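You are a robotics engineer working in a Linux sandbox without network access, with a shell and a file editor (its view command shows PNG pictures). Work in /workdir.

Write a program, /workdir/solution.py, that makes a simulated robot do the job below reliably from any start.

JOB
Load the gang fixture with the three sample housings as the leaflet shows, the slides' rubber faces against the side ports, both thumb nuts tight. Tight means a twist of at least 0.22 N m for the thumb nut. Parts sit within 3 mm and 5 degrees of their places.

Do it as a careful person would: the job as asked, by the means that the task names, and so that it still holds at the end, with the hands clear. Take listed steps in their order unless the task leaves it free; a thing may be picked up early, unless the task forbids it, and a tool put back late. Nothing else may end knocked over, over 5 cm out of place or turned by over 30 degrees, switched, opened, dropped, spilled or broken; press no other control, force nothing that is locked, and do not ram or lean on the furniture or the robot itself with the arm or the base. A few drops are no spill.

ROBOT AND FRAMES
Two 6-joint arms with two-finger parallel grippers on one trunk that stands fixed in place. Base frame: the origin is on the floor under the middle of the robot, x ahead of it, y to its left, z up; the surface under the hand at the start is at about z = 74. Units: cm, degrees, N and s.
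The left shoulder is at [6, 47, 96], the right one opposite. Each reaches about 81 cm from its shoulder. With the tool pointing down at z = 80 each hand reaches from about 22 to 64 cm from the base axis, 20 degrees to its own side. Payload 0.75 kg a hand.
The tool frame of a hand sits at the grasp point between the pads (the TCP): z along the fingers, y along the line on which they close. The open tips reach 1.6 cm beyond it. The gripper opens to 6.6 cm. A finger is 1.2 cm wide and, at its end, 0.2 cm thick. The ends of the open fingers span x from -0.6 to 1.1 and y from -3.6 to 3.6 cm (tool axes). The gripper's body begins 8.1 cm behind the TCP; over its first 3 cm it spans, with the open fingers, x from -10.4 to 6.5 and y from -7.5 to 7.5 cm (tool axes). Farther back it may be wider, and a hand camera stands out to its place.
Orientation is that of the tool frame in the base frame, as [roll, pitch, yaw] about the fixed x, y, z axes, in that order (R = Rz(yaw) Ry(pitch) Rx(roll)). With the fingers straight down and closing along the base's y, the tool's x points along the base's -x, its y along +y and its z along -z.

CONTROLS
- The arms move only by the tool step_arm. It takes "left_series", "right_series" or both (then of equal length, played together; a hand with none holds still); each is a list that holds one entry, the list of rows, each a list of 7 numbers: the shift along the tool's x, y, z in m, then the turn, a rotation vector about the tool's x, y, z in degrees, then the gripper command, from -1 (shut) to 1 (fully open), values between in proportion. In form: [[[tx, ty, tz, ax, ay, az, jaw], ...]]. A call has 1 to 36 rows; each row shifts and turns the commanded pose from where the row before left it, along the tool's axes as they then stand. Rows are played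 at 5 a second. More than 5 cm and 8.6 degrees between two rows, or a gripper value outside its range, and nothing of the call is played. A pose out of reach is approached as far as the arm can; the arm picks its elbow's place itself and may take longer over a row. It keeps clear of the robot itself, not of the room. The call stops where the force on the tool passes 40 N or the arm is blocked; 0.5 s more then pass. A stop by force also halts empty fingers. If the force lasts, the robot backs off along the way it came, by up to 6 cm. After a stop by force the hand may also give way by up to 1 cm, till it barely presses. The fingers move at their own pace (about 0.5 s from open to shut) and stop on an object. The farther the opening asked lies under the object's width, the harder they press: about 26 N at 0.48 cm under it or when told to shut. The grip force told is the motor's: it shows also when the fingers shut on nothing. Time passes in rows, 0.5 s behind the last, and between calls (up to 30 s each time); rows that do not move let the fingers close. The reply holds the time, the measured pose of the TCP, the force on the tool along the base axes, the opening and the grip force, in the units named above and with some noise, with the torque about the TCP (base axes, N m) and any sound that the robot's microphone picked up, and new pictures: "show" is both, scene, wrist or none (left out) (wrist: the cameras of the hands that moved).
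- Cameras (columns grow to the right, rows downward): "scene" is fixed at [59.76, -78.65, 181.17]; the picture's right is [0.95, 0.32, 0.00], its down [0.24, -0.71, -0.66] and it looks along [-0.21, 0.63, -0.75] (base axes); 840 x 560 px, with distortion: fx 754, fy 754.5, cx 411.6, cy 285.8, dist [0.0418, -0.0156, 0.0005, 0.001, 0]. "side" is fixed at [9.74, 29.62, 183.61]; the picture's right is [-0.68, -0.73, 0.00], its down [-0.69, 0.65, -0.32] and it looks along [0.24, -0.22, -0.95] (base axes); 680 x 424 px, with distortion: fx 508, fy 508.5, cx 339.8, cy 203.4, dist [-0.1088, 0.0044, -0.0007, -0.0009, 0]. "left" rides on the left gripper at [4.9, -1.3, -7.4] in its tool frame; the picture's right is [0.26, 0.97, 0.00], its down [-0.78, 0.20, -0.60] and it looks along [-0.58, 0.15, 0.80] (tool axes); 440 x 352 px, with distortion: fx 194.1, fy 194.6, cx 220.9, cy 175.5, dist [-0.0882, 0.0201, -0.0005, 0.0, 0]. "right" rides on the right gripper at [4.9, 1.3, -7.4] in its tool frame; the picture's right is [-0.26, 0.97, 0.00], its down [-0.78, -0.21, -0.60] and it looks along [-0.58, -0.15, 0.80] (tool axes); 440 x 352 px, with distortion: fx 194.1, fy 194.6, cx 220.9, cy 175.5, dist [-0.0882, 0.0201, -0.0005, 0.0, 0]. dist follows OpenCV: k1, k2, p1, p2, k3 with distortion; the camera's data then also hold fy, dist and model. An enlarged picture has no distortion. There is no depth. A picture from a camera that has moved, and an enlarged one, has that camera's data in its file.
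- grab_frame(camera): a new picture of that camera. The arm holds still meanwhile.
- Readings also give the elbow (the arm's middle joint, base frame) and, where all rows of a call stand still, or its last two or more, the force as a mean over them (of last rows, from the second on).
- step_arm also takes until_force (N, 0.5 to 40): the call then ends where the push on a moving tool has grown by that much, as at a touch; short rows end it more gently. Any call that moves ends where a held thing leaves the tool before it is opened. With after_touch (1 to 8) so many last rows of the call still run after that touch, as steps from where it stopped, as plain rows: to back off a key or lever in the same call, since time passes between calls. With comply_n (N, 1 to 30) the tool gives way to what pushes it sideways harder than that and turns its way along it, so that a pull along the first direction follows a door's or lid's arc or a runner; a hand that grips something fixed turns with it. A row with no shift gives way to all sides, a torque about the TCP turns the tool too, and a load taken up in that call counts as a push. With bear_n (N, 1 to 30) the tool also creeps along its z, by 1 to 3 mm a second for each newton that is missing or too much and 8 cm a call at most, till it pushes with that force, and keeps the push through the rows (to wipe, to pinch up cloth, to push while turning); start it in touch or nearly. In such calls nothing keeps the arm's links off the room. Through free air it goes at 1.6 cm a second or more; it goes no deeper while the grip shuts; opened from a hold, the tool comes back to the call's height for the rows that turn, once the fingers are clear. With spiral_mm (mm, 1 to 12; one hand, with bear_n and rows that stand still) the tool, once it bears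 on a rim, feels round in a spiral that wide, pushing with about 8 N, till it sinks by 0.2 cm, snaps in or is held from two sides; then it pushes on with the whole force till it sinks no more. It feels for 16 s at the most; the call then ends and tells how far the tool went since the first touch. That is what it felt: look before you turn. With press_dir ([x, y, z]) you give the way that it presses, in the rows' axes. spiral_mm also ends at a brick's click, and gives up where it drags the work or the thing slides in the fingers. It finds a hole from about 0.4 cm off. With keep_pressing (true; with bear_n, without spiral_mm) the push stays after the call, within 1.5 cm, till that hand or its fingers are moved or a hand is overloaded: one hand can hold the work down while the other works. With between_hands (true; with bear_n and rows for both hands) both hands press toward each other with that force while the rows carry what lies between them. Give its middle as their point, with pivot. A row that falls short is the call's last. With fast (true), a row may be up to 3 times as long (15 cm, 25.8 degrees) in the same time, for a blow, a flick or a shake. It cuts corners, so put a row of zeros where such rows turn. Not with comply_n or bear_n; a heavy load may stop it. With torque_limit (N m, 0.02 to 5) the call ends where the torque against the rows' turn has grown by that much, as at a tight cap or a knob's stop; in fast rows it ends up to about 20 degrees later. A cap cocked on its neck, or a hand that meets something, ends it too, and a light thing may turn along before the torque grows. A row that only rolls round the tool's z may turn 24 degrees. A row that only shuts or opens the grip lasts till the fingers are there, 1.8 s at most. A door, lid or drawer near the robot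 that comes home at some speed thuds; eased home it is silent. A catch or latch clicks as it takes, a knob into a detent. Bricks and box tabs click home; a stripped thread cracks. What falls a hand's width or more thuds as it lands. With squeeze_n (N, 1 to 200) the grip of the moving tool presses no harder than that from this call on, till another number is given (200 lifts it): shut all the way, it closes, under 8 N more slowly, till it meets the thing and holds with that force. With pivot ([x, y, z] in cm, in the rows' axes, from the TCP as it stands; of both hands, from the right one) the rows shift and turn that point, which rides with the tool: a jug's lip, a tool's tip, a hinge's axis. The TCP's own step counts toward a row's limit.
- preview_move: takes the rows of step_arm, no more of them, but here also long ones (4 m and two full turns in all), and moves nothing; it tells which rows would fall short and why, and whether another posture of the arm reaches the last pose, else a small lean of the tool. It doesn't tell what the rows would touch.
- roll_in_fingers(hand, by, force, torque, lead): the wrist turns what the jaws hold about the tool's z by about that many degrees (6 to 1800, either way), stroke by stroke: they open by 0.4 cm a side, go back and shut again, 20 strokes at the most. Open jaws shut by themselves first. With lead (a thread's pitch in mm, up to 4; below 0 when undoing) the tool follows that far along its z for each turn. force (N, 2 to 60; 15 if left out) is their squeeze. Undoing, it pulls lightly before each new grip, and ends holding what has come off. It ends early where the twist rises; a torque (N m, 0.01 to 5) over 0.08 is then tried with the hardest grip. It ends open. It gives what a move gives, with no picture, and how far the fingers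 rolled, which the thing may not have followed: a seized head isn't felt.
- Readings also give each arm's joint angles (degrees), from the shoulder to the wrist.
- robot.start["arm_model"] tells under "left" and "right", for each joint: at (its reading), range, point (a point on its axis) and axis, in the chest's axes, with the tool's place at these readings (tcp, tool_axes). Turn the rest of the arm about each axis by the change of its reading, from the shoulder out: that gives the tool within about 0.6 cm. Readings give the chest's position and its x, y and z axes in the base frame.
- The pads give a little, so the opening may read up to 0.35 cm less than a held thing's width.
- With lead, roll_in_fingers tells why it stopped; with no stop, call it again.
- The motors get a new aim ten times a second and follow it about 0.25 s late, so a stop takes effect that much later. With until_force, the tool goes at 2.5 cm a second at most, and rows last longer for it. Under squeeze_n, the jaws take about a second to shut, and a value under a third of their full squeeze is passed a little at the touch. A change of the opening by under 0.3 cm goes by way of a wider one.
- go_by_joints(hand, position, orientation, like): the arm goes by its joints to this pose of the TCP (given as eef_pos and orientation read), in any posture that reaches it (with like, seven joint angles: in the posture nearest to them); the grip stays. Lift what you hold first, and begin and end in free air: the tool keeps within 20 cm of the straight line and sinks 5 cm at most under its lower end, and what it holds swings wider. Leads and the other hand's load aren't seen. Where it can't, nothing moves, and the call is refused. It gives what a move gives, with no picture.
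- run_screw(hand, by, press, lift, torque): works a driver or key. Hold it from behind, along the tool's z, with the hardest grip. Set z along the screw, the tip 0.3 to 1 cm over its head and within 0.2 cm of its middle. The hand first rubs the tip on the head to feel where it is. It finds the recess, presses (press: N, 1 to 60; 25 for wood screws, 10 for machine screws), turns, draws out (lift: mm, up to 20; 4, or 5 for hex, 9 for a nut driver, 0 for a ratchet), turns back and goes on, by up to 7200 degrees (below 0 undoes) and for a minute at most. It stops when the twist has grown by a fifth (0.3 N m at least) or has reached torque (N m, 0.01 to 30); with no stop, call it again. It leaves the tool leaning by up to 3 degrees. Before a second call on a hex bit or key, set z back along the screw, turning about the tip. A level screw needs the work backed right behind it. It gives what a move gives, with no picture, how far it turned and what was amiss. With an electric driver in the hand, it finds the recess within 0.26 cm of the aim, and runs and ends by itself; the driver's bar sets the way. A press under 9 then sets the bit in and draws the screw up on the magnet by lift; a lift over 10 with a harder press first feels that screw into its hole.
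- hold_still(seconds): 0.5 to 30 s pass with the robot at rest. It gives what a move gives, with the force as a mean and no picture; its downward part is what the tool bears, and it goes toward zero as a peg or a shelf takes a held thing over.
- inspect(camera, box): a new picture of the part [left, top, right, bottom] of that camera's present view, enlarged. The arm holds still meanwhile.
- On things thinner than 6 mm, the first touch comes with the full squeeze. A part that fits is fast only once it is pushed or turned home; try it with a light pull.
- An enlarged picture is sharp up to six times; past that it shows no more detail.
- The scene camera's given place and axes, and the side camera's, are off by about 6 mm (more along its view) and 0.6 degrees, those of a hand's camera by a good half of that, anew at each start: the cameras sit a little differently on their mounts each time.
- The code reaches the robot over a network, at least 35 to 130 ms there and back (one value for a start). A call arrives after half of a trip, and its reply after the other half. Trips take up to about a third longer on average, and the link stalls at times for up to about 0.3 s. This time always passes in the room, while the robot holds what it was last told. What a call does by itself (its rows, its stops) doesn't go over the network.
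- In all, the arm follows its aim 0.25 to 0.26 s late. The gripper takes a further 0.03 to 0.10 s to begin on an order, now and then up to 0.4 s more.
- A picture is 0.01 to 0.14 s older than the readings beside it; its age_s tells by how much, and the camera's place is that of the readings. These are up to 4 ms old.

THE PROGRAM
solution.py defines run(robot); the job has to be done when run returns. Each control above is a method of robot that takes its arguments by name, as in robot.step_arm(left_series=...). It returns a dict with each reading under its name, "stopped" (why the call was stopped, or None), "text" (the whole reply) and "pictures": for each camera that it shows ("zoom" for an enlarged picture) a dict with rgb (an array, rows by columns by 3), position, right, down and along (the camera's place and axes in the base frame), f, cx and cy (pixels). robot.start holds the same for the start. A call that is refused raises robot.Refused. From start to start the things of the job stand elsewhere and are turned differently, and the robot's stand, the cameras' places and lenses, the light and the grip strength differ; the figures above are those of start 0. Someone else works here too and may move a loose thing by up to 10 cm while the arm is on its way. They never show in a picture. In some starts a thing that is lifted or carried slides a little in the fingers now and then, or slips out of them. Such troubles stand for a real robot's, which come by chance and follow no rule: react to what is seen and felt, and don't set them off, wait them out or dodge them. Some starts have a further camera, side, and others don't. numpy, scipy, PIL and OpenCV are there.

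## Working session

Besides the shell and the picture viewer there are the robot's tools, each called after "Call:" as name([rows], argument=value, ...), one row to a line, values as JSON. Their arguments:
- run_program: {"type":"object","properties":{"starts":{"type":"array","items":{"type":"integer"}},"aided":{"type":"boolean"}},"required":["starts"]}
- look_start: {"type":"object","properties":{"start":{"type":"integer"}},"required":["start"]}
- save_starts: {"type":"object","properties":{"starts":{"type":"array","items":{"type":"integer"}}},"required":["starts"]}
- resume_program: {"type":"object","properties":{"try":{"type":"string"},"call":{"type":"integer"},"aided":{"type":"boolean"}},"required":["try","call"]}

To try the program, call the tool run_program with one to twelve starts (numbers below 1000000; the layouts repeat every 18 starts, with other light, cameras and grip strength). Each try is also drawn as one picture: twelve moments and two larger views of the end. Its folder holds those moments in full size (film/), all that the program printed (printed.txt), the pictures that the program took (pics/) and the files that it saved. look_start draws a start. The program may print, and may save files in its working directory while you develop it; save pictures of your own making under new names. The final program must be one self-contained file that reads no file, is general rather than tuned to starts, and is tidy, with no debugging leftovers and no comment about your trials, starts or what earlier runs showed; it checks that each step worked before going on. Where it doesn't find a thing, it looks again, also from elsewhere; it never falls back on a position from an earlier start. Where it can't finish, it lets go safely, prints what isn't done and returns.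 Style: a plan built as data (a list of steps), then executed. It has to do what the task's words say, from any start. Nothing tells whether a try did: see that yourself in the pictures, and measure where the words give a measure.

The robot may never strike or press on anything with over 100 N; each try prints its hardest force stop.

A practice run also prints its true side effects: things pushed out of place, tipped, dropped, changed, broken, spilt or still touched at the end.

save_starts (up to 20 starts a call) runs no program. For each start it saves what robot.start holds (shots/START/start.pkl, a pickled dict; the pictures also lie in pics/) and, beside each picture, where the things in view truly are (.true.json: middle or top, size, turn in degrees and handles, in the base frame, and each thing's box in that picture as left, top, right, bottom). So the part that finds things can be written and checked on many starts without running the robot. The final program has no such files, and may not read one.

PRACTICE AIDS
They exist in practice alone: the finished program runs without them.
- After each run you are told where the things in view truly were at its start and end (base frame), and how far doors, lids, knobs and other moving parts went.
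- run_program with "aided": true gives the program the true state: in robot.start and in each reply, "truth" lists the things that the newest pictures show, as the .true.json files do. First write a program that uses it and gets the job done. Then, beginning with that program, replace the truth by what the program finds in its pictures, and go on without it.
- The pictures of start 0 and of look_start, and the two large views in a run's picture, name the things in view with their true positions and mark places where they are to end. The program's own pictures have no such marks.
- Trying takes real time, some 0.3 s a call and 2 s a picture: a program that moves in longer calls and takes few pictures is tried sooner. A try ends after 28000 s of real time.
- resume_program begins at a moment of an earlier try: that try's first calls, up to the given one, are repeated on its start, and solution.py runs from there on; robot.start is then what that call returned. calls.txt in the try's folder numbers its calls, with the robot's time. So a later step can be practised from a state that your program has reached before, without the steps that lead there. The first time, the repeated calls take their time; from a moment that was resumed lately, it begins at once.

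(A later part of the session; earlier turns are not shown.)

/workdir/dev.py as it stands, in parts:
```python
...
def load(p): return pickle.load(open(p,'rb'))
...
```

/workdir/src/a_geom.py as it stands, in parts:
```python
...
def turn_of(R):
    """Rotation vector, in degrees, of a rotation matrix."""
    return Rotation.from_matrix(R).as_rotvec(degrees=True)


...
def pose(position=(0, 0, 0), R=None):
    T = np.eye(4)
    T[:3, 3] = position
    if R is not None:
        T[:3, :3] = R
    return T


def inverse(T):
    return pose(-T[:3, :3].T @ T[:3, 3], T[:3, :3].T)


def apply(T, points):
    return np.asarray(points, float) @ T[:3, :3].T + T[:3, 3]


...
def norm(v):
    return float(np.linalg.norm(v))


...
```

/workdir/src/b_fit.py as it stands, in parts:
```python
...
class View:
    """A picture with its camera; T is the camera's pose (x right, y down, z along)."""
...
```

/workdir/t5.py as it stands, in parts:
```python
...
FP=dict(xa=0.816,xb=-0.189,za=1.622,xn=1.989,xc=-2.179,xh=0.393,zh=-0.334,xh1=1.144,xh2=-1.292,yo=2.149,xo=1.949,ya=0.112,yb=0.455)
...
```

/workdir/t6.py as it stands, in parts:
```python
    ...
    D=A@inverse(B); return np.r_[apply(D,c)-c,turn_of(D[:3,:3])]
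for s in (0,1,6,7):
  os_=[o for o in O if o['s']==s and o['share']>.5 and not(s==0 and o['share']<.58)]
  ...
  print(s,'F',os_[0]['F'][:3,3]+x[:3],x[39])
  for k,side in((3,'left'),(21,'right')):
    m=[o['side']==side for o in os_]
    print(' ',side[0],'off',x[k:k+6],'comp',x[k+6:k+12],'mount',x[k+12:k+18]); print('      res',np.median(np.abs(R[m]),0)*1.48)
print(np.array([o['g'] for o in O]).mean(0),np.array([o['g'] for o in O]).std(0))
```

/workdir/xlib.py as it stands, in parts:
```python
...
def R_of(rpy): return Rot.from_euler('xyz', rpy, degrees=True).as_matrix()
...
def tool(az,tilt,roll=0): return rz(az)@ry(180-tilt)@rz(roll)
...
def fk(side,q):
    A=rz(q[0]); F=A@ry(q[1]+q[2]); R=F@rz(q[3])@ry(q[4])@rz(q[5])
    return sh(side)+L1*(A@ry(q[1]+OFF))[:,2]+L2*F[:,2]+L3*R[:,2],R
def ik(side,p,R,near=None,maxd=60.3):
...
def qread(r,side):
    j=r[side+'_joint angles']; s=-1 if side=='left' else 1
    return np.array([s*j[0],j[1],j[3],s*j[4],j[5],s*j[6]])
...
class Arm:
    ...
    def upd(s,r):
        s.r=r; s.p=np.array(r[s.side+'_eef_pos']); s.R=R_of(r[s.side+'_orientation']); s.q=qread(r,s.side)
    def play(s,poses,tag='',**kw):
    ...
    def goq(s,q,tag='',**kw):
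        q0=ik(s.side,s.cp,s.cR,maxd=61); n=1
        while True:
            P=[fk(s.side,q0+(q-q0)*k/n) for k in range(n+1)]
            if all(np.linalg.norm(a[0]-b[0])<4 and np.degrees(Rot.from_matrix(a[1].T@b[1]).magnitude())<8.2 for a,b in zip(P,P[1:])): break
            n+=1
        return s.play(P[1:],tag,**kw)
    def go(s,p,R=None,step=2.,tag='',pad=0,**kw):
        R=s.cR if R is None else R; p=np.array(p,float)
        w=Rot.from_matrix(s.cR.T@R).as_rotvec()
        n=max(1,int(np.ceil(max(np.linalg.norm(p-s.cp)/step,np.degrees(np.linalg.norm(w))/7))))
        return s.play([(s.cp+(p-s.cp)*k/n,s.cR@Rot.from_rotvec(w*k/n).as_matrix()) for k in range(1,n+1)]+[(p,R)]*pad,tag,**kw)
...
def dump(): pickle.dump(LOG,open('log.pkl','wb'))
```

```bash
cd /workdir; cat >> t6.py <<'E'
E
python3 - <<'E'
s=open('/workdir/t6.py').read()
s=s.replace("for s in (0,1,6,7):","for s in (6,7):").replace("print(np.array([o['g']","for o,r in zip(os_,R) if 0 else []: pass\n#")
s=s.replace("  for k,side in((3,'left')","  for o,r in zip(os_,R):\n    if s==6 or o['side']=='left': print(o['side'][0],o['tag'],np.round(o['q']).astype(int),r,round(o['share'],2),o['count'])\n  for k,side in((3,'left')")
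exec(s)
E
```

```text
chi 3.1201978077398933
6 F [45.98 21.57 74.  ] 0.0005519301355874727
l view [ -32   15   83    0   78 -138] [ 0.58  2.02 -0.09 -3.17  0.95  0.57  0.07  0.23  0.06] 0.54 486
l view [ -31  -27  134   14   35 -158] [-0.19  0.85 -0.12 -0.73 -0.25  0.03 -0.05  0.46  0.15] 0.58 553
l view [-30  18  89   4  66 -50] [-0.01 -0.15  0.06  0.11  0.18  0.12 -0.08 -0.1   0.04] 0.7 930
l view [-28  15  92  -5  66 -80] [ 0.14  1.23 -0.04 -1.82  0.23 -0.78 -0.05  0.28  0.11] 0.55 693
l view [-52  -6 125  22  39 -64] [-0.11  0.43 -0.21 -0.44 -0.43 -0.72  0.05  0.   -0.05] 0.6 746
l view [ -32    4  109    4   38 -108] [ 0.04 -0.22  0.02  0.37  0.09  0.17  0.01 -0.02 -0.02] 0.68 831
l view [-29   7  91   2  79 -23] [-0.13 -0.19 -0.04  0.06 -0.27  0.23  0.06 -0.13 -0.01] 0.7 744
l view [  9 -33 142 -46  54 -29] [ 0.43  0.41  0.04 -0.55  0.58 -0.53 -0.08 -0.08  0.04] 0.63 621
l view [-47  -7 119  21  48 -26] [ 0.01  0.09  0.1  -0.24  0.24 -0.08 -0.12 -0.06  0.06] 0.66 857
l back [-46  -7 119  22  48 -25] [ 0.87  2.02 -0.38 -2.02  0.36 -2.76  0.36  0.25 -0.24] 0.54 690
l back [-47  -6 118  21  48 -26] [ 0.7   1.82 -0.37 -1.87  0.3  -2.4   0.3   0.22 -0.26] 0.51 650
l view [-27  14  92  -6  65 -18] [-0.19 -0.15 -0.    0.33 -0.39  0.17  0.02  0.03 -0.01] 0.72 1051
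l view [-28 -18 124   5  54  20] [ 0.85  0.66  0.23 -1.1   1.16 -0.78  0.01 -0.15  0.2 ] 0.57 562
l view [-32 -12 121  21  38  94] [ 1.15  1.85 -1.24 -2.74  0.59 -1.72  0.44  0.01 -0.73] 0.54 641
l view [-13 -18 133 -25  28  94] [ 0.01 -0.1   0.02  0.38 -0.11 -0.01  0.07  0.09 -0.07] 0.68 634
l view [ -7 -25 134 -14  40  76] [-0.13 -0.14  0.02  0.02 -0.05  0.25 -0.01 -0.06  0.02] 0.66 574
l view [-28   8 100  -1  69 110] [ 0.01 -0.23  0.02  0.17 -0.06  0.26  0.08 -0.11  0.  ] 0.69 767
l view [-21  22  76  -1  82  66] [ 0.5   1.14 -0.46 -1.38  0.79 -0.21  0.03  0.39 -0.19] 0.55 685
l view [-14   6 102 -10  53  65] [ 0.4   0.95 -0.23 -0.81  0.62 -0.25  0.01  0.52 -0.05] 0.53 510
l view [ -7  -2 117 -12  50 157] [-0.08 -0.21  0.06  0.13 -0.04  0.16 -0.01 -0.12  0.02] 0.67 628
r view [  72   39   54  -22   55 -166] [-0.   -0.05  0.19  0.01  0.19 -0.11 -0.09 -0.08  0.13] 0.71 726
r view [ 54  26  74  13  42 -91] [-0.02  0.44  0.75 -1.1  -0.07 -0.2   0.1  -0.21  0.36] 0.59 501
r view [  68   20   93  -35   27 -122] [-0.25  0.19  0.18 -0.59 -0.2  -0.49  0.02 -0.29  0.06] 0.6 666
r view [ 67  52  26 -17  64 -80] [ 0.5  -0.3   0.2   0.42  0.84  0.83 -0.14  0.1   0.11] 0.69 708
r view [ 63  40  53  -8  54 -50] [-0.51  1.08  0.28 -2.2  -0.97 -0.32  0.1  -0.2  -0.02] 0.56 552
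r view [ 63  44  44 -18  65 -31] [-0.21  0.53  0.16 -1.08 -0.58 -0.04  0.12 -0.06 -0.01] 0.58 609
r view [63 50 25 -3 90 41] [-0.69  0.56 -0.18 -0.96 -1.36 -0.1   0.16 -0.03 -0.15] 0.58 578
r view [64 46 40 -5 64 -8] [-0.38  0.1  -0.26 -0.06 -0.68 -0.4   0.07 -0.02 -0.13] 0.55 621
r back [65 44 41 -5 63 -7] [-1.    0.86 -0.44 -1.12 -1.63 -0.52  0.04  0.11 -0.32] 0.55 575
r back [64 46 40 -5 64 -8] [-0.17  0.05 -0.21 -0.06 -0.48 -0.25  0.14 -0.04 -0.13] 0.58 658
r view [58 42 54 -5 53  6] [-0.58  0.56 -0.09 -0.65 -1.31 -0.85  0.3   0.13 -0.1 ] 0.55 623
r view [ 65  39  56 -31  58 -39] [-0.28  1.36  0.19 -2.47 -0.68 -0.34  0.19 -0.09 -0.31] 0.51 509
r view [55 49 25  2 89 11] [-0.38  0.54  0.33 -0.86 -0.79  0.15  0.04  0.05  0.12] 0.59 593
r view [ 65  34  60 -11  59 -42] [-0.07  0.3   0.33 -0.74 -0.   -0.26  0.   -0.18  0.13] 0.57 592
r view [64 42 41 -3 69 79] [-0.11 -0.29  0.13  0.49  0.12 -0.08 -0.17 -0.01  0.23] 0.68 783
r view [62 48 32 -4 76 78] [-0.18 -0.31 -0.12  0.58 -0.43  0.09  0.04  0.04  0.1 ] 0.67 763
r view [54 49 32 13 70 73] [-0.59 -0.03 -0.    0.28 -0.98 -0.16 -0.    0.12  0.17] 0.65 837
r view [ 56  45  44  19  62 107] [-0.79  1.39  0.15 -2.89 -1.41 -0.24  0.02 -0.17 -0.38] 0.59 720
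r view [ 70  43  45 -22  62 163] [-0.27  0.24 -0.07 -0.34 -0.41 -0.08 -0.02  0.02 -0.02] 0.65 719
  l off [ 1.02 -0.22  0.92 -0.94  3.2   1.57] comp [ 0.    0.01 -0.13  0.5   0.22 -0.14] mount [ 0.07 -0.07 -0.02 -0.53  0.31  0.09]
      res [0.24 0.62 0.11 0.73 0.42 0.36 0.08 0.17 0.08]
  r off [ 2.5  -1.1   2.09 -4.59 -2.21  0.2 ] comp [-0.    0.06 -0.22 -0.9  -0.12 -0.41] mount [ 0.25 -0.1   0.13  0.35 -0.58  0.04]
      res [0.41 0.45 0.28 0.97 1.01 0.35 0.13 0.13 0.19]
chi 0.9830342783035975
7 F [56.44  0.56 74.13] 0.05367038745928917
l view [ -54   29   61    0   52 -138] [ 0.01 -0.36 -0.05  0.4   0.03  0.26 -0.01 -0.04 -0.07] 0.67 674
l view [ -53   53   15   -2   78 -121] [-0.   -0.05 -0.06  0.11 -0.08  0.01  0.04  0.02 -0.04] 0.68 771
l view [ -53   53   16   -2   77 -121] [-0.03 -0.03 -0.02  0.01 -0.09 -0.02  0.02 -0.02  0.01] 0.66 754
l view [ -51   53   16   -3   77 -120] [ 0.07 -0.05 -0.03  0.13  0.2  -0.01 -0.05  0.03 -0.07] 0.69 847
l view [ -51   53   16   -4   77 -120] [ 0.02 -0.1   0.01  0.09  0.    0.07  0.01 -0.03  0.01] 0.71 862
l view [-46  18  89 -31  42 -44] [-0.12 -0.35  0.08  0.36 -0.02  0.39 -0.06 -0.02  0.04] 0.71 739
l view [-68  37  51  21  54 -46] [ 0.15 -0.08  0.15  0.09  0.32  0.05 -0.04 -0.01  0.02] 0.68 568
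l view [-51  53  16   0  90 -19] [ 0.09 -0.19  0.07  0.18  0.12  0.13  0.02 -0.05  0.04] 0.69 853
l view [-62  36  50   3  58   6] [ 0.05 -0.27  0.11  0.3   0.13  0.28 -0.05  0.02  0.08] 0.77 356
l view [-64  36  57  13  52  13] [ 0.02 -0.5  -0.31  0.   -0.17  0.65  0.05 -0.23 -0.24] 0.75 308
l view [-60  34  67  14  44 -62] [-0.05  0.04 -0.01 -0.03 -0.11  0.07 -0.    0.05  0.03] 0.71 717
l back [-59  32  68  14  44 -63] [-0.02  0.1  -0.05 -0.06 -0.22 -0.02  0.09  0.06  0.03] 0.69 692
l back [-60  34  67  14  44 -63] [-0.1   0.   -0.02  0.03 -0.1   0.01 -0.05  0.02  0.02] 0.72 708
l view [-56   9 110 -47   5 -26] [-0.35 -0.74 -0.24  0.63 -0.57  0.73  0.02 -0.1  -0.06] 0.72 559
l view [-49  30  69 -14  33  13] [-0.07 -0.33  0.1   0.29  0.08  0.58 -0.1  -0.02  0.07] 0.8 378
l view [-66  28  80  43  40 -75] [-0.06  0.01 -0.06  0.04 -0.1  -0.06 -0.01  0.   -0.02] 0.69 831
l view [-54  55  14  10  81  26] [-0.05 -0.4  -0.09  0.74  0.13  0.61 -0.14  0.18 -0.09] 0.77 480
l view [-53  27  69  10  46  98] [-0.15 -0.37  0.1   0.72 -0.25  0.04 -0.01  0.05  0.14] 0.72 597
l view [-63  25  78  36  37  99] [-0.06 -0.45  0.15  0.58  0.05  0.5  -0.09  0.05  0.14] 0.71 608
l view [-62  55  15  14  78  60] [ 0.12 -0.37 -0.24  0.2   0.07  0.4   0.04 -0.12 -0.24] 0.77 168
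l view [-46  38  44  -5  64 148] [ 0.16 -0.46  0.29  0.85  0.44  0.14 -0.11  0.08  0.16] 0.74 742
l view [-45  27  79  -8  23 145] [-0.1  -0.26  0.15  0.53 -0.09  0.18 -0.04  0.05  0.12] 0.72 677
  l off [ 0.28  1.15 -0.19 -1.41  1.47 -1.01] comp [-0.   -0.06 -0.08 -0.53 -0.29 -0.4 ] mount [ 0.05 -0.05 -0.12 -0.51 -0.05 -0.02]
      res [0.1  0.39 0.12 0.28 0.16 0.2  0.06 0.06 0.09]
  r off [ 0.82  0.78  0.   -3.24  2.62  2.67] comp [-0.   -0.01 -0.14  0.12 -0.45  0.94] mount [ 0.07  0.12 -0.35  0.36  0.2   0.07]
      res [0.07 0.04 0.04 0.1  0.19 0.09 0.06 0.04 0.03]
```

```bash
cd /workdir
cat > x4.py <<'E'
def run(robot):
    a=Arm(robot,'right'); b=Arm(robot,'left')
    T=[]
    def step(arm,q,tag,pad=0):
        p,R=fk(arm.side,q); r=arm.play([(p,R)]*(1+pad),tag); T.append((arm.side,tag,r['t'],q.copy(),ik(arm.side,arm.p,arm.R,maxd=61),r[arm.side+'_contact_force']))
    for arm,p,R in ((a,[44,-12,100.],tool(30,15,20)),(b,[36,20,102.],tool(-30,5,-100))):
        q0=ik(arm.side,np.array(p),R); arm.goq(q0-3,'pre'); 
        step(arm,q0,'go',2)
        for k in range(2):
            r=robot.hold_still(seconds=3); arm.upd(r); T.append((arm.side,'hold',r['t'],q0.copy(),ik(arm.side,arm.p,arm.R,maxd=61),r[arm.side+'_contact_force']))
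        seq=[.1,.2,.3,.5,.7,1.0,0.6,.2,-.2,-.6,-1,-1.4,-1.8,-2.2,-2.6,-3,-3.1,-3.2,-2,-1,-.5,0,.2,.4]
        for d in seq: step(arm,q0+d,'s')
        r=robot.hold_still(seconds=5); arm.upd(r); T.append((arm.side,'hold',r['t'],q0+.4,ik(arm.side,arm.p,arm.R,maxd=61),r[arm.side+'_contact_force']))
        # dither
        for amp in (1,):
            P=[fk(arm.side,q0+np.array([.8,1.5,1.5,2.5,1.2,2])*s*(1-k/8)) for k in range(9) for s in ((-1)**k,)*2]
            r=arm.play(P,'dither'); T.append((arm.side,'dither',r['t'],q0,ik(arm.side,arm.p,arm.R,maxd=61),r[arm.side+'_contact_force']))
        r=robot.go_by_joints(hand=arm.side,position=[float(x) for x in fk(arm.side,q0+2)[0]],orientation=[float(x) for x in Rot.from_matrix(fk(arm.side,q0+2)[1]).as_euler('xyz',degrees=True)])
        print(r['text']); arm.upd(r); arm.cp,arm.cR=fk(arm.side,q0+2); T.append((arm.side,'gbj',r['t'],q0+2,ik(arm.side,arm.p,arm.R,maxd=61),r[arm.side+'_contact_force']))
        step(arm,q0+2,'same'); step(arm,q0+4,'up'); step(arm,q0,'down')
        if arm is a: arm.goq(ik('right',np.array([26,-60,108.]),tool(0,0)),'park')
    b.goq(ik('left',np.array([26,36,108.]),tool(0,0)),'park')
    th=[np.array(t['centre']) for t in robot.start['truth']]
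    X=max([np.array([x,y,74.]) for x in (40,44,48) for y in (-38,-34,-30,-26)],key=lambda X:min(np.linalg.norm((t-X)[:2]) for t in th))
    R=tool(15,0,0); a.jaw=-1; a.goq(ik('right',X+[0,0,20],R)); a.go(X+[0,0,4],R,tag='hover')
    for h in (2.5,2,1.7,1.4,1.1,.8,.5,.2,-.1): a.go(X+[0,0,h],tag='press',pad=2)
    a.go(X+[0,0,5],tag='up')
    r=a.go(X+[0,0,-1],step=.3,tag='until',until_force=6); print(r['text'])
    r=robot.hold_still(seconds=1); print(r['right_eef_pos'])
    a.go(a.cp+[0,0,5],tag='up5'); a.go(a.cp+[0,0,10],tag='up10')
    pickle.dump(T,open('T.pkl','wb')); print('.'*2500)
E
cat xlib.py x4.py > solution.py
```

```text
(no output)
```

Call:
run_program(starts=[0,2], aided=true)

```text
start 0: the program crashed; ended at 2 s after 2 calls; force stops 0; side effects: none; picture: runs/006_start0/film.png
truly, at the start (base frame, cm): sample housing middle [49.6, 31.9, 79.2], turned 170.0 degrees; blanking slide middle [35.0, -14.3, 79.9], turned -89.0 degrees; sealing sleeve middle [27.8, -2.7, 74.9], turned -15.0 degrees; test nipple middle [34.6, -29.0, 75.8], turned -110.0 degrees; sample housing middle [48.3, 44.1, 79.2], turned -173.0 degrees; blanking slide middle [39.8, -14.2, 79.9], turned -89.0 degrees; sealing sleeve middle [28.8, -10.3, 74.9], turned -6.0 degrees; test nipple middle [64.6, -12.3, 75.8], turned 161.0 degrees; sample housing middle [45.9, 54.2, 79.2], turned 1.0 degrees; blanking slide middle [44.6, -14.2, 79.9], turned -89.0 degrees; sealing sleeve middle [52.1, -15.1, 74.9], turned 171.0 degrees; test nipple middle [35.5, -21.6, 75.8], turned 15.0 degrees; clamp bar middle [33.5, 10.1, 74.6], turned -92.0 degrees; thumb nut middle [33.9, 34.8, 74.9], turned -1.0 degrees; thumb nut middle [33.9, 45.8, 74.9], turned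 168.0 degrees; slide holder middle [39.9, -14.2, 75.5], turned -89.0 degrees
truly, at the end (base frame, cm): sample housing middle [49.6, 31.9, 79.2], turned 170.0 degrees; blanking slide middle [35.0, -14.3, 79.9], turned -89.0 degrees; sealing sleeve middle [27.8, -2.7, 74.9], turned -15.0 degrees; test nipple middle [34.6, -29.0, 75.8], turned -110.0 degrees; sample housing middle [48.3, 44.1, 79.2], turned -173.0 degrees; blanking slide middle [39.8, -14.2, 79.9], turned -89.0 degrees; sealing sleeve middle [28.8, -10.3, 74.9], turned -6.0 degrees; test nipple middle [64.6, -12.3, 75.8], turned 161.0 degrees; sample housing middle [45.9, 54.2, 79.2], turned 1.0 degrees; blanking slide middle [44.6, -14.2, 79.9], turned -89.0 degrees; sealing sleeve middle [52.1, -15.1, 74.9], turned 171.0 degrees; test nipple middle [35.5, -21.6, 75.8], turned 15.0 degrees; clamp bar middle [33.5, 10.1, 74.6], turned -92.0 degrees; thumb nut middle [33.9, 34.8, 74.9], turned -1.0 degrees; thumb nut middle [33.9, 45.8, 74.9], turned 168.0 degrees; slide holder middle [39.9, -14.2, 75.5], turned -89.0 degrees
r pre t 1.8 p [ 47.34 -13.72 105.3 ] err [-0.32 -0.07  0.21] dq [-0.  -0.2 -0.1  0.6  0.8  0.2] F [-4.3, -3.3, -0.9] w 6.58 
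Traceback (most recent call last):
  File "solution.py", line 71, in run
    step(arm,q0,'go',2)
    ~~~~^^^^^^^^^^^^^^^
  File "solution.py", line 68, in step
    p,R=fk(arm.side,q); r=arm.play([(p,R)]*(1+pad),tag); T.append((arm.side,tag,r['t'],q.copy(),ik(arm.side,arm.p,arm.R,maxd=61),r[arm.side+'_contact_force']))
                          ~~~~~~~~^^^^^^^^^^^^^^^^^^^^^
  File "solution.py", line 41, in play
    r=s.robot.step_arm(**{s.side+'_series':[rows[i:i+36]]},**kw)
Refused: row 1 steps farther than a row can; nothing moved

start 2: the program crashed; ended at 2 s after 2 calls; force stops 0; side effects: none; picture: runs/006_start2/film.png
truly, at the start (base frame, cm): sample housing middle [56.6, 33.7, 79.2], turned 176.0 degrees; blanking slide middle [39.1, -15.3, 79.9], turned -89.0 degrees; sealing sleeve middle [63.8, -14.6, 74.9], turned 129.0 degrees; test nipple middle [67.4, -25.5, 75.8], turned -118.0 degrees; sample housing middle [55.8, 41.4, 79.2], turned 177.0 degrees; blanking slide middle [43.9, -15.2, 79.9], turned -89.0 degrees; sealing sleeve middle [27.1, -14.6, 74.9], turned 22.0 degrees; test nipple middle [64.6, -3.2, 75.8], turned 43.0 degrees; sample housing middle [42.3, 54.6, 79.2], turned 174.0 degrees; blanking slide middle [48.7, -15.1, 79.9], turned -89.0 degrees; sealing sleeve middle [32.6, -22.6, 74.9], turned 138.0 degrees; test nipple middle [38.2, -30.9, 75.8], turned -173.0 degrees; clamp bar middle [33.0, 0.9, 74.6], turned -91.0 degrees; thumb nut middle [34.3, 31.1, 74.9], turned -37.0 degrees; thumb nut middle [33.6, 39.3, 74.9], turned 30.0 degrees; slide holder middle [44.0, -15.2, 75.5], turned -89.0 degrees
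truly, at the end (base frame, cm): sample housing middle [56.6, 33.7, 79.2], turned 176.0 degrees; blanking slide middle [39.1, -15.3, 79.9], turned -89.0 degrees; sealing sleeve middle [63.8, -14.6, 74.9], turned 129.0 degrees; test nipple middle [67.4, -25.5, 75.8], turned -118.0 degrees; sample housing middle [55.8, 41.4, 79.2], turned 177.0 degrees; blanking slide middle [43.9, -15.2, 79.9], turned -89.0 degrees; sealing sleeve middle [27.1, -14.6, 74.9], turned 22.0 degrees; test nipple middle [64.6, -3.2, 75.8], turned 43.0 degrees; sample housing middle [42.3, 54.6, 79.2], turned 174.0 degrees; blanking slide middle [48.7, -15.1, 79.9], turned -89.0 degrees; sealing sleeve middle [32.6, -22.6, 74.9], turned 138.0 degrees; test nipple middle [38.2, -30.9, 75.8], turned -173.0 degrees; clamp bar middle [33.0, 0.9, 74.6], turned -91.0 degrees; thumb nut middle [34.3, 31.1, 74.9], turned -37.0 degrees; thumb nut middle [33.6, 39.3, 74.9], turned 30.0 degrees; slide holder middle [44.0, -15.2, 75.5], turned -89.0 degrees
r pre t 1.6 p [ 47.26 -13.73 104.75] err [-0.4  -0.08 -0.34] dq [-0.  -0.1  0.5  0.7  0.5  0.2] F [-5.8, -6.0, -3.7] w 6.62 
Traceback (most recent call last):
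  File "solution.py", line 71, in run
    step(arm,q0,'go',2)
    ~~~~^^^^^^^^^^^^^^^
  File "solution.py", line 68, in step
    p,R=fk(arm.side,q); r=arm.play([(p,R)]*(1+pad),tag); T.append((arm.side,tag,r['t'],q.copy(),ik(arm.side,arm.p,arm.R,maxd=61),r[arm.side+'_contact_force']))
                          ~~~~~~~~^^^^^^^^^^^^^^^^^^^^^
  File "solution.py", line 41, in play
    r=s.robot.step_arm(**{s.side+'_series':[rows[i:i+36]]},**kw)
Refused: row 1 steps farther than a row can; nothing moved
```

```bash
cd /workdir; python3 - <<'E'
s=open('x4.py').read()
s=s.replace("p,R=fk(arm.side,q); r=arm.play([(p,R)]*(1+pad),tag);","r=arm.goq(q,tag);").replace("for k in range(9) for s in ((-1)**k,)*2]","for k in range(9) for s in ((-1)**k*.3,(-1)**k)]")
open('x4.py','w').write(s)
E
cat xlib.py x4.py > solution.py
```

```text
(no output)
```

Call:
run_program(starts=[0,2], aided=true)

```text
start 0: the program ran to its end; ended at 117 s after 86 calls; force stops 1, the hardest at 40 N; side effects: none; picture: runs/007_start0/film.png
truly, at the start (base frame, cm): sample housing middle [49.6, 31.9, 79.2], turned 170.0 degrees; blanking slide middle [35.0, -14.3, 79.9], turned -89.0 degrees; sealing sleeve middle [27.8, -2.7, 74.9], turned -15.0 degrees; test nipple middle [34.6, -29.0, 75.8], turned -110.0 degrees; sample housing middle [48.3, 44.1, 79.2], turned -173.0 degrees; blanking slide middle [39.8, -14.2, 79.9], turned -89.0 degrees; sealing sleeve middle [28.8, -10.3, 74.9], turned -6.0 degrees; test nipple middle [64.6, -12.3, 75.8], turned 161.0 degrees; sample housing middle [45.9, 54.2, 79.2], turned 1.0 degrees; blanking slide middle [44.6, -14.2, 79.9], turned -89.0 degrees; sealing sleeve middle [52.1, -15.1, 74.9], turned 171.0 degrees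; test nipple middle [35.5, -21.6, 75.8], turned 15.0 degrees; clamp bar middle [33.5, 10.1, 74.6], turned -92.0 degrees; thumb nut middle [33.9, 34.8, 74.9], turned -1.0 degrees; thumb nut middle [33.9, 45.8, 74.9], turned 168.0 degrees; slide holder middle [39.9, -14.2, 75.5], turned -89.0 degrees
truly, at the end (base frame, cm): sample housing middle [49.6, 31.9, 79.2], turned 170.0 degrees; blanking slide middle [35.0, -14.3, 79.9], turned -89.0 degrees; sealing sleeve middle [27.8, -2.7, 74.9], turned -15.0 degrees; test nipple middle [34.6, -29.0, 75.8], turned -110.0 degrees; sample housing middle [48.3, 44.1, 79.2], turned -173.0 degrees; blanking slide middle [39.8, -14.2, 79.9], turned -89.0 degrees; sealing sleeve middle [28.8, -10.3, 74.9], turned -6.0 degrees; test nipple middle [64.6, -12.3, 75.8], turned 161.0 degrees; sample housing middle [45.9, 54.2, 79.2], turned 1.0 degrees; blanking slide middle [44.6, -14.2, 79.9], turned -89.0 degrees; sealing sleeve middle [52.1, -15.1, 74.9], turned 171.0 degrees; test nipple middle [35.5, -21.6, 75.8], turned 15.0 degrees; clamp bar middle [33.5, 10.1, 74.6], turned -92.0 degrees; thumb nut middle [33.9, 34.8, 74.9], turned -1.0 degrees; thumb nut middle [33.9, 45.8, 74.9], turned 168.0 degrees; bush pack middle [46.0, -41.0, 75.0], turned -85.0 degrees
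truly, parts that move: brown mailer left front ear turns from 90 (shut) to 0 (open) degrees: -0 at the start, -0 to -0 on the way, -0 at the end
..............................................................................................................................................................................................................................................................................................................................................................................................................................................................................................................................................................................................................................................................................................................................................................................................................................................................................................................................................................................................................................................................................................................................................................................................................................................................................................................................................................................................................................................................................................................................................................................................................................................................................................................................................................................................................................................................................................................................................................................................................................................................................................................................................................................................................................................................................................................................................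.....................................................................................................................................................................................................................................................

start 2: the program ran to its end; ended at 117 s after 86 calls; force stops 1, the hardest at 40 N; side effects: none; picture: runs/007_start2/film.png
truly, at the start (base frame, cm): sample housing middle [56.6, 33.7, 79.2], turned 176.0 degrees; blanking slide middle [39.1, -15.3, 79.9], turned -89.0 degrees; sealing sleeve middle [63.8, -14.6, 74.9], turned 129.0 degrees; test nipple middle [67.4, -25.5, 75.8], turned -118.0 degrees; sample housing middle [55.8, 41.4, 79.2], turned 177.0 degrees; blanking slide middle [43.9, -15.2, 79.9], turned -89.0 degrees; sealing sleeve middle [27.1, -14.6, 74.9], turned 22.0 degrees; test nipple middle [64.6, -3.2, 75.8], turned 43.0 degrees; sample housing middle [42.3, 54.6, 79.2], turned 174.0 degrees; blanking slide middle [48.7, -15.1, 79.9], turned -89.0 degrees; sealing sleeve middle [32.6, -22.6, 74.9], turned 138.0 degrees; test nipple middle [38.2, -30.9, 75.8], turned -173.0 degrees; clamp bar middle [33.0, 0.9, 74.6], turned -91.0 degrees; thumb nut middle [34.3, 31.1, 74.9], turned -37.0 degrees; thumb nut middle [33.6, 39.3, 74.9], turned 30.0 degrees; slide holder middle [44.0, -15.2, 75.5], turned -89.0 degrees
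truly, at the end (base frame, cm): sample housing middle [56.6, 33.7, 79.2], turned 176.0 degrees; blanking slide middle [39.1, -15.3, 79.9], turned -89.0 degrees; sealing sleeve middle [63.8, -14.6, 74.9], turned 129.0 degrees; test nipple middle [67.4, -25.5, 75.8], turned -118.0 degrees; sample housing middle [55.8, 41.4, 79.2], turned 177.0 degrees; blanking slide middle [43.9, -15.2, 79.9], turned -89.0 degrees; sealing sleeve middle [27.1, -14.6, 74.9], turned 22.0 degrees; test nipple middle [64.6, -3.2, 75.8], turned 43.0 degrees; sample housing middle [42.3, 54.6, 79.2], turned 174.0 degrees; blanking slide middle [48.7, -15.1, 79.9], turned -89.0 degrees; sealing sleeve middle [32.6, -22.6, 74.9], turned 138.0 degrees; test nipple middle [38.2, -30.9, 75.8], turned -173.0 degrees; clamp bar middle [33.0, 0.9, 74.6], turned -91.0 degrees; thumb nut middle [34.3, 31.1, 74.9], turned -37.0 degrees; thumb nut middle [33.6, 39.3, 74.9], turned 30.0 degrees; bush pack middle [45.7, -40.6, 75.0], turned -83.0 degrees
truly, parts that move: brown mailer left front ear turns from 90 (shut) to 0 (open) degrees: -0 at the start, -0 to -0 on the way, -0 at the end
.................................................................................................................................................................................................................................................................................................................................................................................................................................................................................................................................................................................................................................................................................................................................................................................................................................................................................................................................................................................................................................................................................................................................................................................................................................................................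..................................................................................................................................................................................................................................................................................................................................................................................................................................................................................................................................................................................................................................................................................................................................................................................................................................................................................................................................................................................................................................................................................................................................................................................................................................................................................................................................
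```

```bash
cd /workdir; python3 - <<'E'
import pickle,numpy as np
np.set_printoptions(precision=2,suppress=True,linewidth=170)
T=pickle.load(open('runs/007_start0/T.pkl','rb')); U=pickle.load(open('runs/007_start2/T.pkl','rb'))
q0={}
for (side,tag,t,qc,qm,F),u in zip(T,U):
    q0.setdefault(side,qc)
    if side=='right' or tag!='s': print(side[0],tag,round((qc-q0[side])[0],1),qm-q0[side],u[4]-q0[side])
print(q0)
E
grep -v '^\.\.\.' runs/007_start0/printed.txt | tail -38 | cut -c1-260; grep -n -A3 "dither" runs/007_start0/printed.txt | head -5 | cut -c1-200; cat runs/007_start0/calls.txt | sed -n 29,33p | cut -c1-200
```

```text
r go 0.0 [-0.24 -0.5  -0.11  0.19 -0.01 -0.22] [-0.02 -0.51 -0.33 -0.14  0.18 -0.04]
r hold 0.0 [-0.21 -0.28 -0.23  0.18  0.26 -0.15] [-0.   -0.43 -0.18 -0.08  0.4   0.02]
r hold 0.0 [-0.19 -0.3  -0.12  0.2   0.15 -0.23] [-0.01 -0.37 -0.2  -0.02  0.44  0.  ]
r s 0.1 [-0.19 -0.18 -0.08  0.29  0.3  -0.23] [-0.05 -0.4   0.03  0.28  0.28 -0.1 ]
r s 0.2 [-0.14 -0.15 -0.11  0.22  0.45 -0.05] [-0.03 -0.28  0.16  0.34  0.48 -0.05]
r s 0.3 [-0.01 -0.15 -0.03  0.28  0.32  0.06] [ 0.03 -0.08 -0.01  0.29  0.58  0.04]
r s 0.5 [ 0.09 -0.    0.3   0.61  0.43  0.34] [0.13 0.11 0.17 0.86 0.54 0.13]
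r s 0.7 [0.21 0.15 0.51 0.91 0.57 0.54] [0.42 0.45 0.3  0.82 0.94 0.31]
r s 1.0 [0.62 0.54 0.71 1.04 1.   0.51] [0.67 0.71 0.43 1.21 1.35 0.53]
r s 0.6 [0.65 0.62 0.65 1.05 1.21 0.65] [0.71 0.78 0.56 0.87 1.03 0.56]
r s 0.2 [0.37 0.58 0.61 0.7  0.2  0.39] [0.51 0.77 0.49 0.49 0.39 0.51]
r s -0.2 [-0.02  0.57  0.54  0.46 -0.24 -0.07] [-0.07  0.77  0.44  0.33 -0.01 -0.04]
r s -0.6 [-0.38  0.32  0.21 -0.01 -0.64 -0.38] [-0.26  0.57 -0.22 -0.15 -0.26 -0.22]
r s -1.0 [-0.72  0.14 -0.39 -0.37 -0.77 -0.83] [-0.69  0.14 -0.57 -0.64 -0.68 -0.56]
r s -1.4 [-1.25 -0.24 -0.87 -0.6  -1.13 -1.53] [-1.24 -0.3  -0.86 -0.96 -1.01 -1.03]
r s -1.8 [-1.68 -0.79 -1.27 -1.18 -1.65 -1.97] [-1.69 -0.66 -1.73 -1.29 -1.52 -1.7 ]
r s -2.2 [-2.03 -1.18 -1.5  -1.58 -1.98 -1.93] [-2.08 -1.16 -1.78 -1.68 -1.97 -2.1 ]
r s -2.6 [-2.41 -1.39 -2.28 -1.76 -2.1  -2.44] [-2.48 -1.44 -2.34 -2.   -2.2  -2.45]
r s -3.0 [-2.8  -1.96 -2.54 -2.36 -2.73 -2.92] [-2.8  -2.13 -2.29 -2.61 -3.05 -2.67]
r s -3.1 [-2.91 -2.09 -2.6  -2.33 -2.78 -3.08] [-3.04 -2.11 -2.87 -2.56 -2.69 -3.09]
r s -3.2 [-3.06 -2.16 -3.06 -2.57 -3.13 -3.28] [-3.07 -2.14 -3.04 -2.75 -2.6  -3.08]
r s -2.0 [-2.57 -2.2  -2.11 -1.74 -2.11 -2.15] [-2.34 -2.06 -2.45 -1.84 -2.18 -2.33]
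r s -1.0 [-1.51 -1.35 -1.29 -0.57 -0.83 -1.33] [-1.28 -1.16 -1.65 -0.86 -0.81 -1.45]
r s -0.5 [-0.99 -1.08 -0.57 -0.29 -0.54 -0.63] [-0.66 -0.89 -0.73 -0.27 -0.53 -0.99]
r s 0.0 [-0.6  -0.45 -0.27  0.43 -0.03 -0.56] [-0.04 -0.43 -0.38  0.05  0.13  0.09]
r s 0.2 [-0.18 -0.16 -0.21  0.38  0.23 -0.17] [-0.04 -0.27  0.15  0.44  0.51  0.11]
r s 0.4 [-0.17 -0.09  0.16  0.7   0.27 -0.08] [ 0.2  -0.07  0.26  0.43  0.43  0.29]
r hold 0.4 [-0.13  0.08  0.24  0.75  0.48 -0.  ] [0.25 0.07 0.35 0.44 0.42 0.36]
r dither 0.0 [-0.12  0.38  0.08  0.44 -0.17 -0.14] [0.07 0.49 0.   0.19 0.56 0.08]
r gbj 2.0 [1.85 2.31 2.12 1.86 1.81 1.68] [1.93 2.22 2.35 1.8  1.59 1.68]
r same 2.0 [1.8  2.21 2.5  1.93 1.61 1.63] [1.95 2.46 2.34 2.09 1.9  1.65]
r up 4.0 [3.82 4.42 4.08 3.69 3.81 3.94] [3.91 4.26 4.23 3.91 3.92 3.69]
r down 0.0 [0.16 1.97 0.8  0.39 0.33 0.17] [0.29 1.04 2.07 0.14 0.01 0.3 ]
l go 0.0 [ 0.05 -0.42 -0.47 -0.8  -0.17  0.08] [-0.52 -0.63 -0.43 -0.07 -0.04 -0.48]
l hold 0.0 [ 0.08 -0.43 -0.31 -0.69 -0.06  0.1 ] [-0.45 -0.5  -0.31  0.    0.07 -0.51]
l hold 0.0 [ 0.13 -0.42 -0.21 -0.74 -0.08  0.17] [-0.44 -0.48 -0.23  0.05  0.09 -0.49]
l hold 0.4 [ 0.36  0.1   0.24 -0.09  0.19  0.54] [0.19 0.09 0.16 0.32 0.13 0.32]
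l dither 0.0 [ 0.09  0.17  0.06 -0.41 -0.15  0.2 ] [ 0.06 -0.04  0.13 -0.21  0.06  0.05]
l gbj 2.0 [1.89 2.07 2.38 1.58 1.65 1.67] [1.82 2.32 1.92 1.95 2.   1.55]
l same 2.0 [1.9  2.1  2.44 1.64 1.69 1.67] [1.86 2.35 1.98 1.92 2.01 1.59]
l up 4.0 [4.03 4.24 4.02 3.54 3.82 3.69] [3.99 4.12 4.11 3.81 3.71 3.8 ]
l down 0.0 [0.26 1.63 0.9  0.   0.21 0.44] [ 0.53  1.42  1.37  0.26 -0.17  0.76]
{'right': array([44.04, 21.83, 72.63, -3.81, 71.01, 34.82]), 'left': array([ -42.52,    5.51,   90.98,    1.1 ,   78.63, -112.69])}
r  t 94.5 p [ 47.32 -38.09  93.38] err [-0.68 -0.09 -0.62] dq [0.1 0.1 1.1 0.  0.3 0. ] F [-7.1, -1.9, -1.2] w 0.0 
r hover t 96.7 p [ 47.87 -38.01  77.77] err [-0.13 -0.01 -0.23] dq [ 0.1  0.5 -0.2 -0.1  0.3  0.1] F [2.2, 0.4, 3.1] w 0.0 
r press t 97.8 p [ 48.02 -38.    77.58] err [0.02 0.   1.08] dq [ 0.  -1.3 -0.2 -0.1  1.6  0.1] F [-7.9, -1.8, 28.2] w 0.0 
r press t 99.0 p [ 48.12 -37.98  77.56] err [0.12 0.02 1.56] dq [ 0.  -1.9 -0.2 -0.1  2.   0. ] F [-11.1, -1.6, 33.4] w 0.0 
r press t 100.2 p [ 48.18 -37.95  77.57] err [0.18 0.05 1.87] dq [ 0.  -2.3 -0.2 -0.1  2.2  0. ] F [-13.8, -2.8, 38.2] w 0.0 
r press t 101.0 p [ 48.35 -37.98  77.64] err [0.35 0.02 2.24] dq [-0.1 -2.8 -0.2 -0.   2.2  0. ] F [1.2, 1.9, 1.0] w 0.0 stopped in row 2 (right hand): the force on the tool passed its limit at 40 N (the readings are from after the stop); the commanded pose is
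r press t 102.2 p [ 48.41 -37.97  77.65] err [0.41 0.03 2.55] dq [-0.1 -3.2 -0.2 -0.   2.3  0. ] F [0.4, -0.4, 4.6] w 0.0 
r press t 103.3 p [ 48.43 -37.97  77.65] err [0.43 0.03 2.85] dq [-0.1 -3.7 -0.2 -0.   2.6  0. ] F [-1.7, -0.6, 8.5] w 0.0 
r press t 104.5 p [ 48.45 -37.97  77.64] err [0.45 0.03 3.14] dq [-0.1 -4.1 -0.2 -0.   2.9  0. ] F [-5.7, -1.0, 12.7] w 0.0 
r press t 105.8 p [ 48.47 -37.96  77.6 ] err [0.47 0.04 3.4 ] dq [-0.1 -4.5 -0.1 -0.   3.2  0. ] F [-7.9, -0.3, 17.7] w 0.0 
r press t 107.0 p [ 48.56 -37.96  77.63] err [0.56 0.04 3.73] dq [-0.1 -4.9 -0.1 -0.   3.4  0. ] F [-10.0, -1.4, 23.0] w 0.0 
r up t 108.2 p [ 47.76 -38.12  80.31] err [-0.24 -0.12  1.31] dq [-0.1 -1.8  0.   0.1  2.   0. ] F [2.8, 0.1, -3.8] w 0.0 
r until t 111.9 p [ 48.49 -37.98  77.64] err [0.49 0.02 4.64] dq [-0.1 -6.2  0.1  0.1  4.8  0. ] F [-1.2, 0.8, 1.8] w 0.0 stopped in row 16 (right hand): the force on the tool changed by as much as was asked; the commanded pose now lies on the row's line, as f
t: 111.9
left_eef_pos: [26.05, 35.93, 107.55]
left_orientation: [179.5, -0.6, -179.9]
left_contact_force: [-0.4, -0.5, 1.0]
left_ft_torque: [0.01, 0.01, 0.08]
left_width: 6.59
left_grip_force: 0.1
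left_joint angles: [29.1, -24.1, 0.0, 110.8, -0.1, 94.0, 29.1]
left_elbow: [-0.15, 50.25, 125.78]
right_eef_pos: [48.49, -37.98, 77.64]
right_orientation: [-180.0, 1.4, -165.2]
right_contact_force: [-1.2, 0.8, 1.8]
right_ft_torque: [-0.02, -0.09, -0.02]
right_width: 0.0
right_grip_force: 0.1
right_joint angles: [12.0, 32.4, 0.0, 100.8, 0.1, 45.5, -2.9]
right_elbow: [26.68, -42.69, 118.08]
right joints allow a turn about the tool's z of: [170.0, -170.0]
chest position: [-0.0, 0.02, 96.0]
chest axes: [[1.0, 0.0, 0.0], [0.0, 1.0, 0.0], [0.0, 0.0, 1.0]]
stops so far: 1, the hardest at 40 N
stopped in row 16 (right hand): the force on the tool changed by as much as was asked; the commanded pose now lies on the row's line, as far along as the tool got
[48.26, -38.01, 77.66]
r up5 t 114.7 p [ 47.65 -38.11  81.74] err [-0.35 -0.11  3.74] dq [-0.1 -4.6 -0.7  0.1  6.   0. ] F [-1.3, 0.3, -4.4] w 0.0 
r up10 t 116.5 p [ 47.68 -38.13  91.74] err [-0.32 -0.13  3.74] dq [-0.1 -3.  -3.2  0.1  6.9  0. ] F [-0.6, -0.9, -3.9] w 0.0 
27:r dither t 38.6 p [ 44.01 -11.94  99.61] err [ 0.01  0.06 -0.39] dq [-0.1  0.5 -0.1  0.4 -0.1 -0.1] F [4.1, 3.5, 2.2] w 6.58 
28-t: 39.4
29-left_eef_pos: [27.29, 9.59, 106.75]
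30-left_orientation: [179.1, -0.8, 179.8]
--
29 34.4 s hold_still
30 38.6 s step_arm
31 39.4 s go_by_joints
32 40.2 s step_arm
33 41.2 s step_arm
```

```bash
cd /workdir; cat > t7.py <<'E'
from finger import *
from xlib import fk,qread,ik
for s in (0,6):
  L=load(f'runs/004_start{s}/log.pkl')
  for side in('left','right'):
    P=[l for l in L if l['kind']=='pic' and l['side']==side and l['tag'] in('view','back')]
    A=[];B=[];C=[]
    for l in P:
        r=l['r']; V=View(l['pic']).T
        Tr=pose(r[side+'_eef_pos'],R_of(r[side+'_orientation'])); Tq=pose(*fk(side,qread(r,side)))
        A.append(inverse(Tr)@V); B.append(inverse(Tq)@V); C.append(inverse(Tr)@Tq)
    for n,X in(('pose->cam',A),('joint->cam',B),('pose->joint',C)):
        print(side[0],n,np.mean([x[:3,3] for x in X],0).round(3).tolist(),np.std([x[:3,3] for x in X],0).round(3).tolist(),np.std([turn_of(X[0][:3,:3].T@x[:3,:3]) for x in X],0))
    # tcp seen from camera
    X=[apply(inverse(View(l['pic']).T),l['r'][side+'_eef_pos']) for l in P]; print('  tcp in cam',np.mean(X,0).round(3).tolist(),np.std(X,0).round(3).tolist())
print({k:v for k,v in P[0]['pic'].items() if k!='rgb'})
E
python3 t7.py; grep -E "^r s |^r go" runs/007_start0/printed.txt | cut -c1-70 | head -12
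```

```text
l pose->cam [4.86, -1.299, -7.368] [0.036, 0.049, 0.024] [0.07 0.07 0.09]
l joint->cam [4.859, -1.3, -7.379] [0.042, 0.051, 0.032] [0.07 0.08 0.09]
l pose->joint [0.005, -0.003, 0.013] [0.041, 0.031, 0.025] [0.06 0.06 0.05]
  tcp in cam [0.015, -0.359, 8.914] [0.052, 0.032, 0.029]
r pose->cam [4.858, 1.319, -7.431] [0.04, 0.053, 0.02] [0.06 0.07 0.06]
r joint->cam [4.865, 1.318, -7.455] [0.041, 0.051, 0.023] [0.06 0.09 0.06]
r pose->joint [-0.002, 0.005, 0.028] [0.032, 0.034, 0.017] [0.04 0.05 0.05]
  tcp in cam [-0.031, -0.392, 8.967] [0.055, 0.036, 0.025]
l pose->cam [4.864, -1.283, -7.391] [0.047, 0.047, 0.029] [0.09 0.09 0.1 ]
l joint->cam [4.876, -1.287, -7.393] [0.067, 0.079, 0.032] [0.1 0.1 0.1]
l pose->joint [-0.008, 0.001, 0.005] [0.038, 0.047, 0.024] [0.06 0.04 0.04]
  tcp in cam [-0.009, -0.367, 8.933] [0.048, 0.054, 0.032]
r pose->cam [4.839, 1.275, -7.419] [0.056, 0.074, 0.033] [0.09 0.08 0.08]
r joint->cam [4.857, 1.273, -7.455] [0.056, 0.073, 0.04] [0.1  0.08 0.09]
r pose->joint [-0.016, 0.006, 0.038] [0.029, 0.026, 0.031] [0.05 0.05 0.04]
  tcp in cam [0.008, -0.413, 8.939] [0.071, 0.058, 0.035]
{'position': array([ 39.46,  11.5 , 109.64]), 'right': array([ 0.65, -0.76,  0.06]), 'down': array([-0.74, -0.65, -0.16]), 'along': array([ 0.16,  0.06, -0.98]), 'f': 194.1, 'cx': 220.9, 'cy': 175.5, 'fy': 194.6, 'dist': array([-0.09,  0.02, -0.  ,  0.  ,  0.  ]), 'model': 'radial', 'age_s': 0.046}
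r go t 2.9 p [ 44.11 -12.11 100.51] err [ 0.11 -0.11  0.51] dq [-0.2 -
r s t 10.8 p [ 43.99 -12.12 100.18] err [ 0.12 -0.16  0.34] dq [-0.2 -
r s t 11.6 p [ 43.95 -12.13 100.16] err [ 0.21 -0.22  0.48] dq [-0.3 -
r s t 12.3 p [ 43.87 -12.02 100.12] err [ 0.26 -0.15  0.6 ] dq [-0.3 -
r s t 13.1 p [ 43.62 -11.98  99.77] err [ 0.28 -0.19  0.57] dq [-0.4 -
r s t 13.9 p [ 43.39 -11.91  99.49] err [ 0.31 -0.2   0.61] dq [-0.5 -
r s t 14.7 p [ 42.97 -11.76  98.99] err [ 0.29 -0.17  0.58] dq [-0.3 -
r s t 15.4 p [ 42.92 -11.77  98.94] err [-0.29 -0.02 -0.1 ] dq [ 0.1  
r s t 16.4 p [ 43.42 -11.78  99.08] err [-0.32  0.13 -0.6 ] dq [0.2 0.
r s t 17.2 p [ 43.84 -11.97  99.17] err [-0.42  0.12 -1.16] dq [0.2 0.
r s t 18.0 p [ 44.34 -12.14  99.64] err [-0.43  0.14 -1.34] dq [ 0.2  
r s t 18.8 p [ 44.82 -12.28 100.19] err [-0.45  0.2  -1.46] dq [0.3 1.
```

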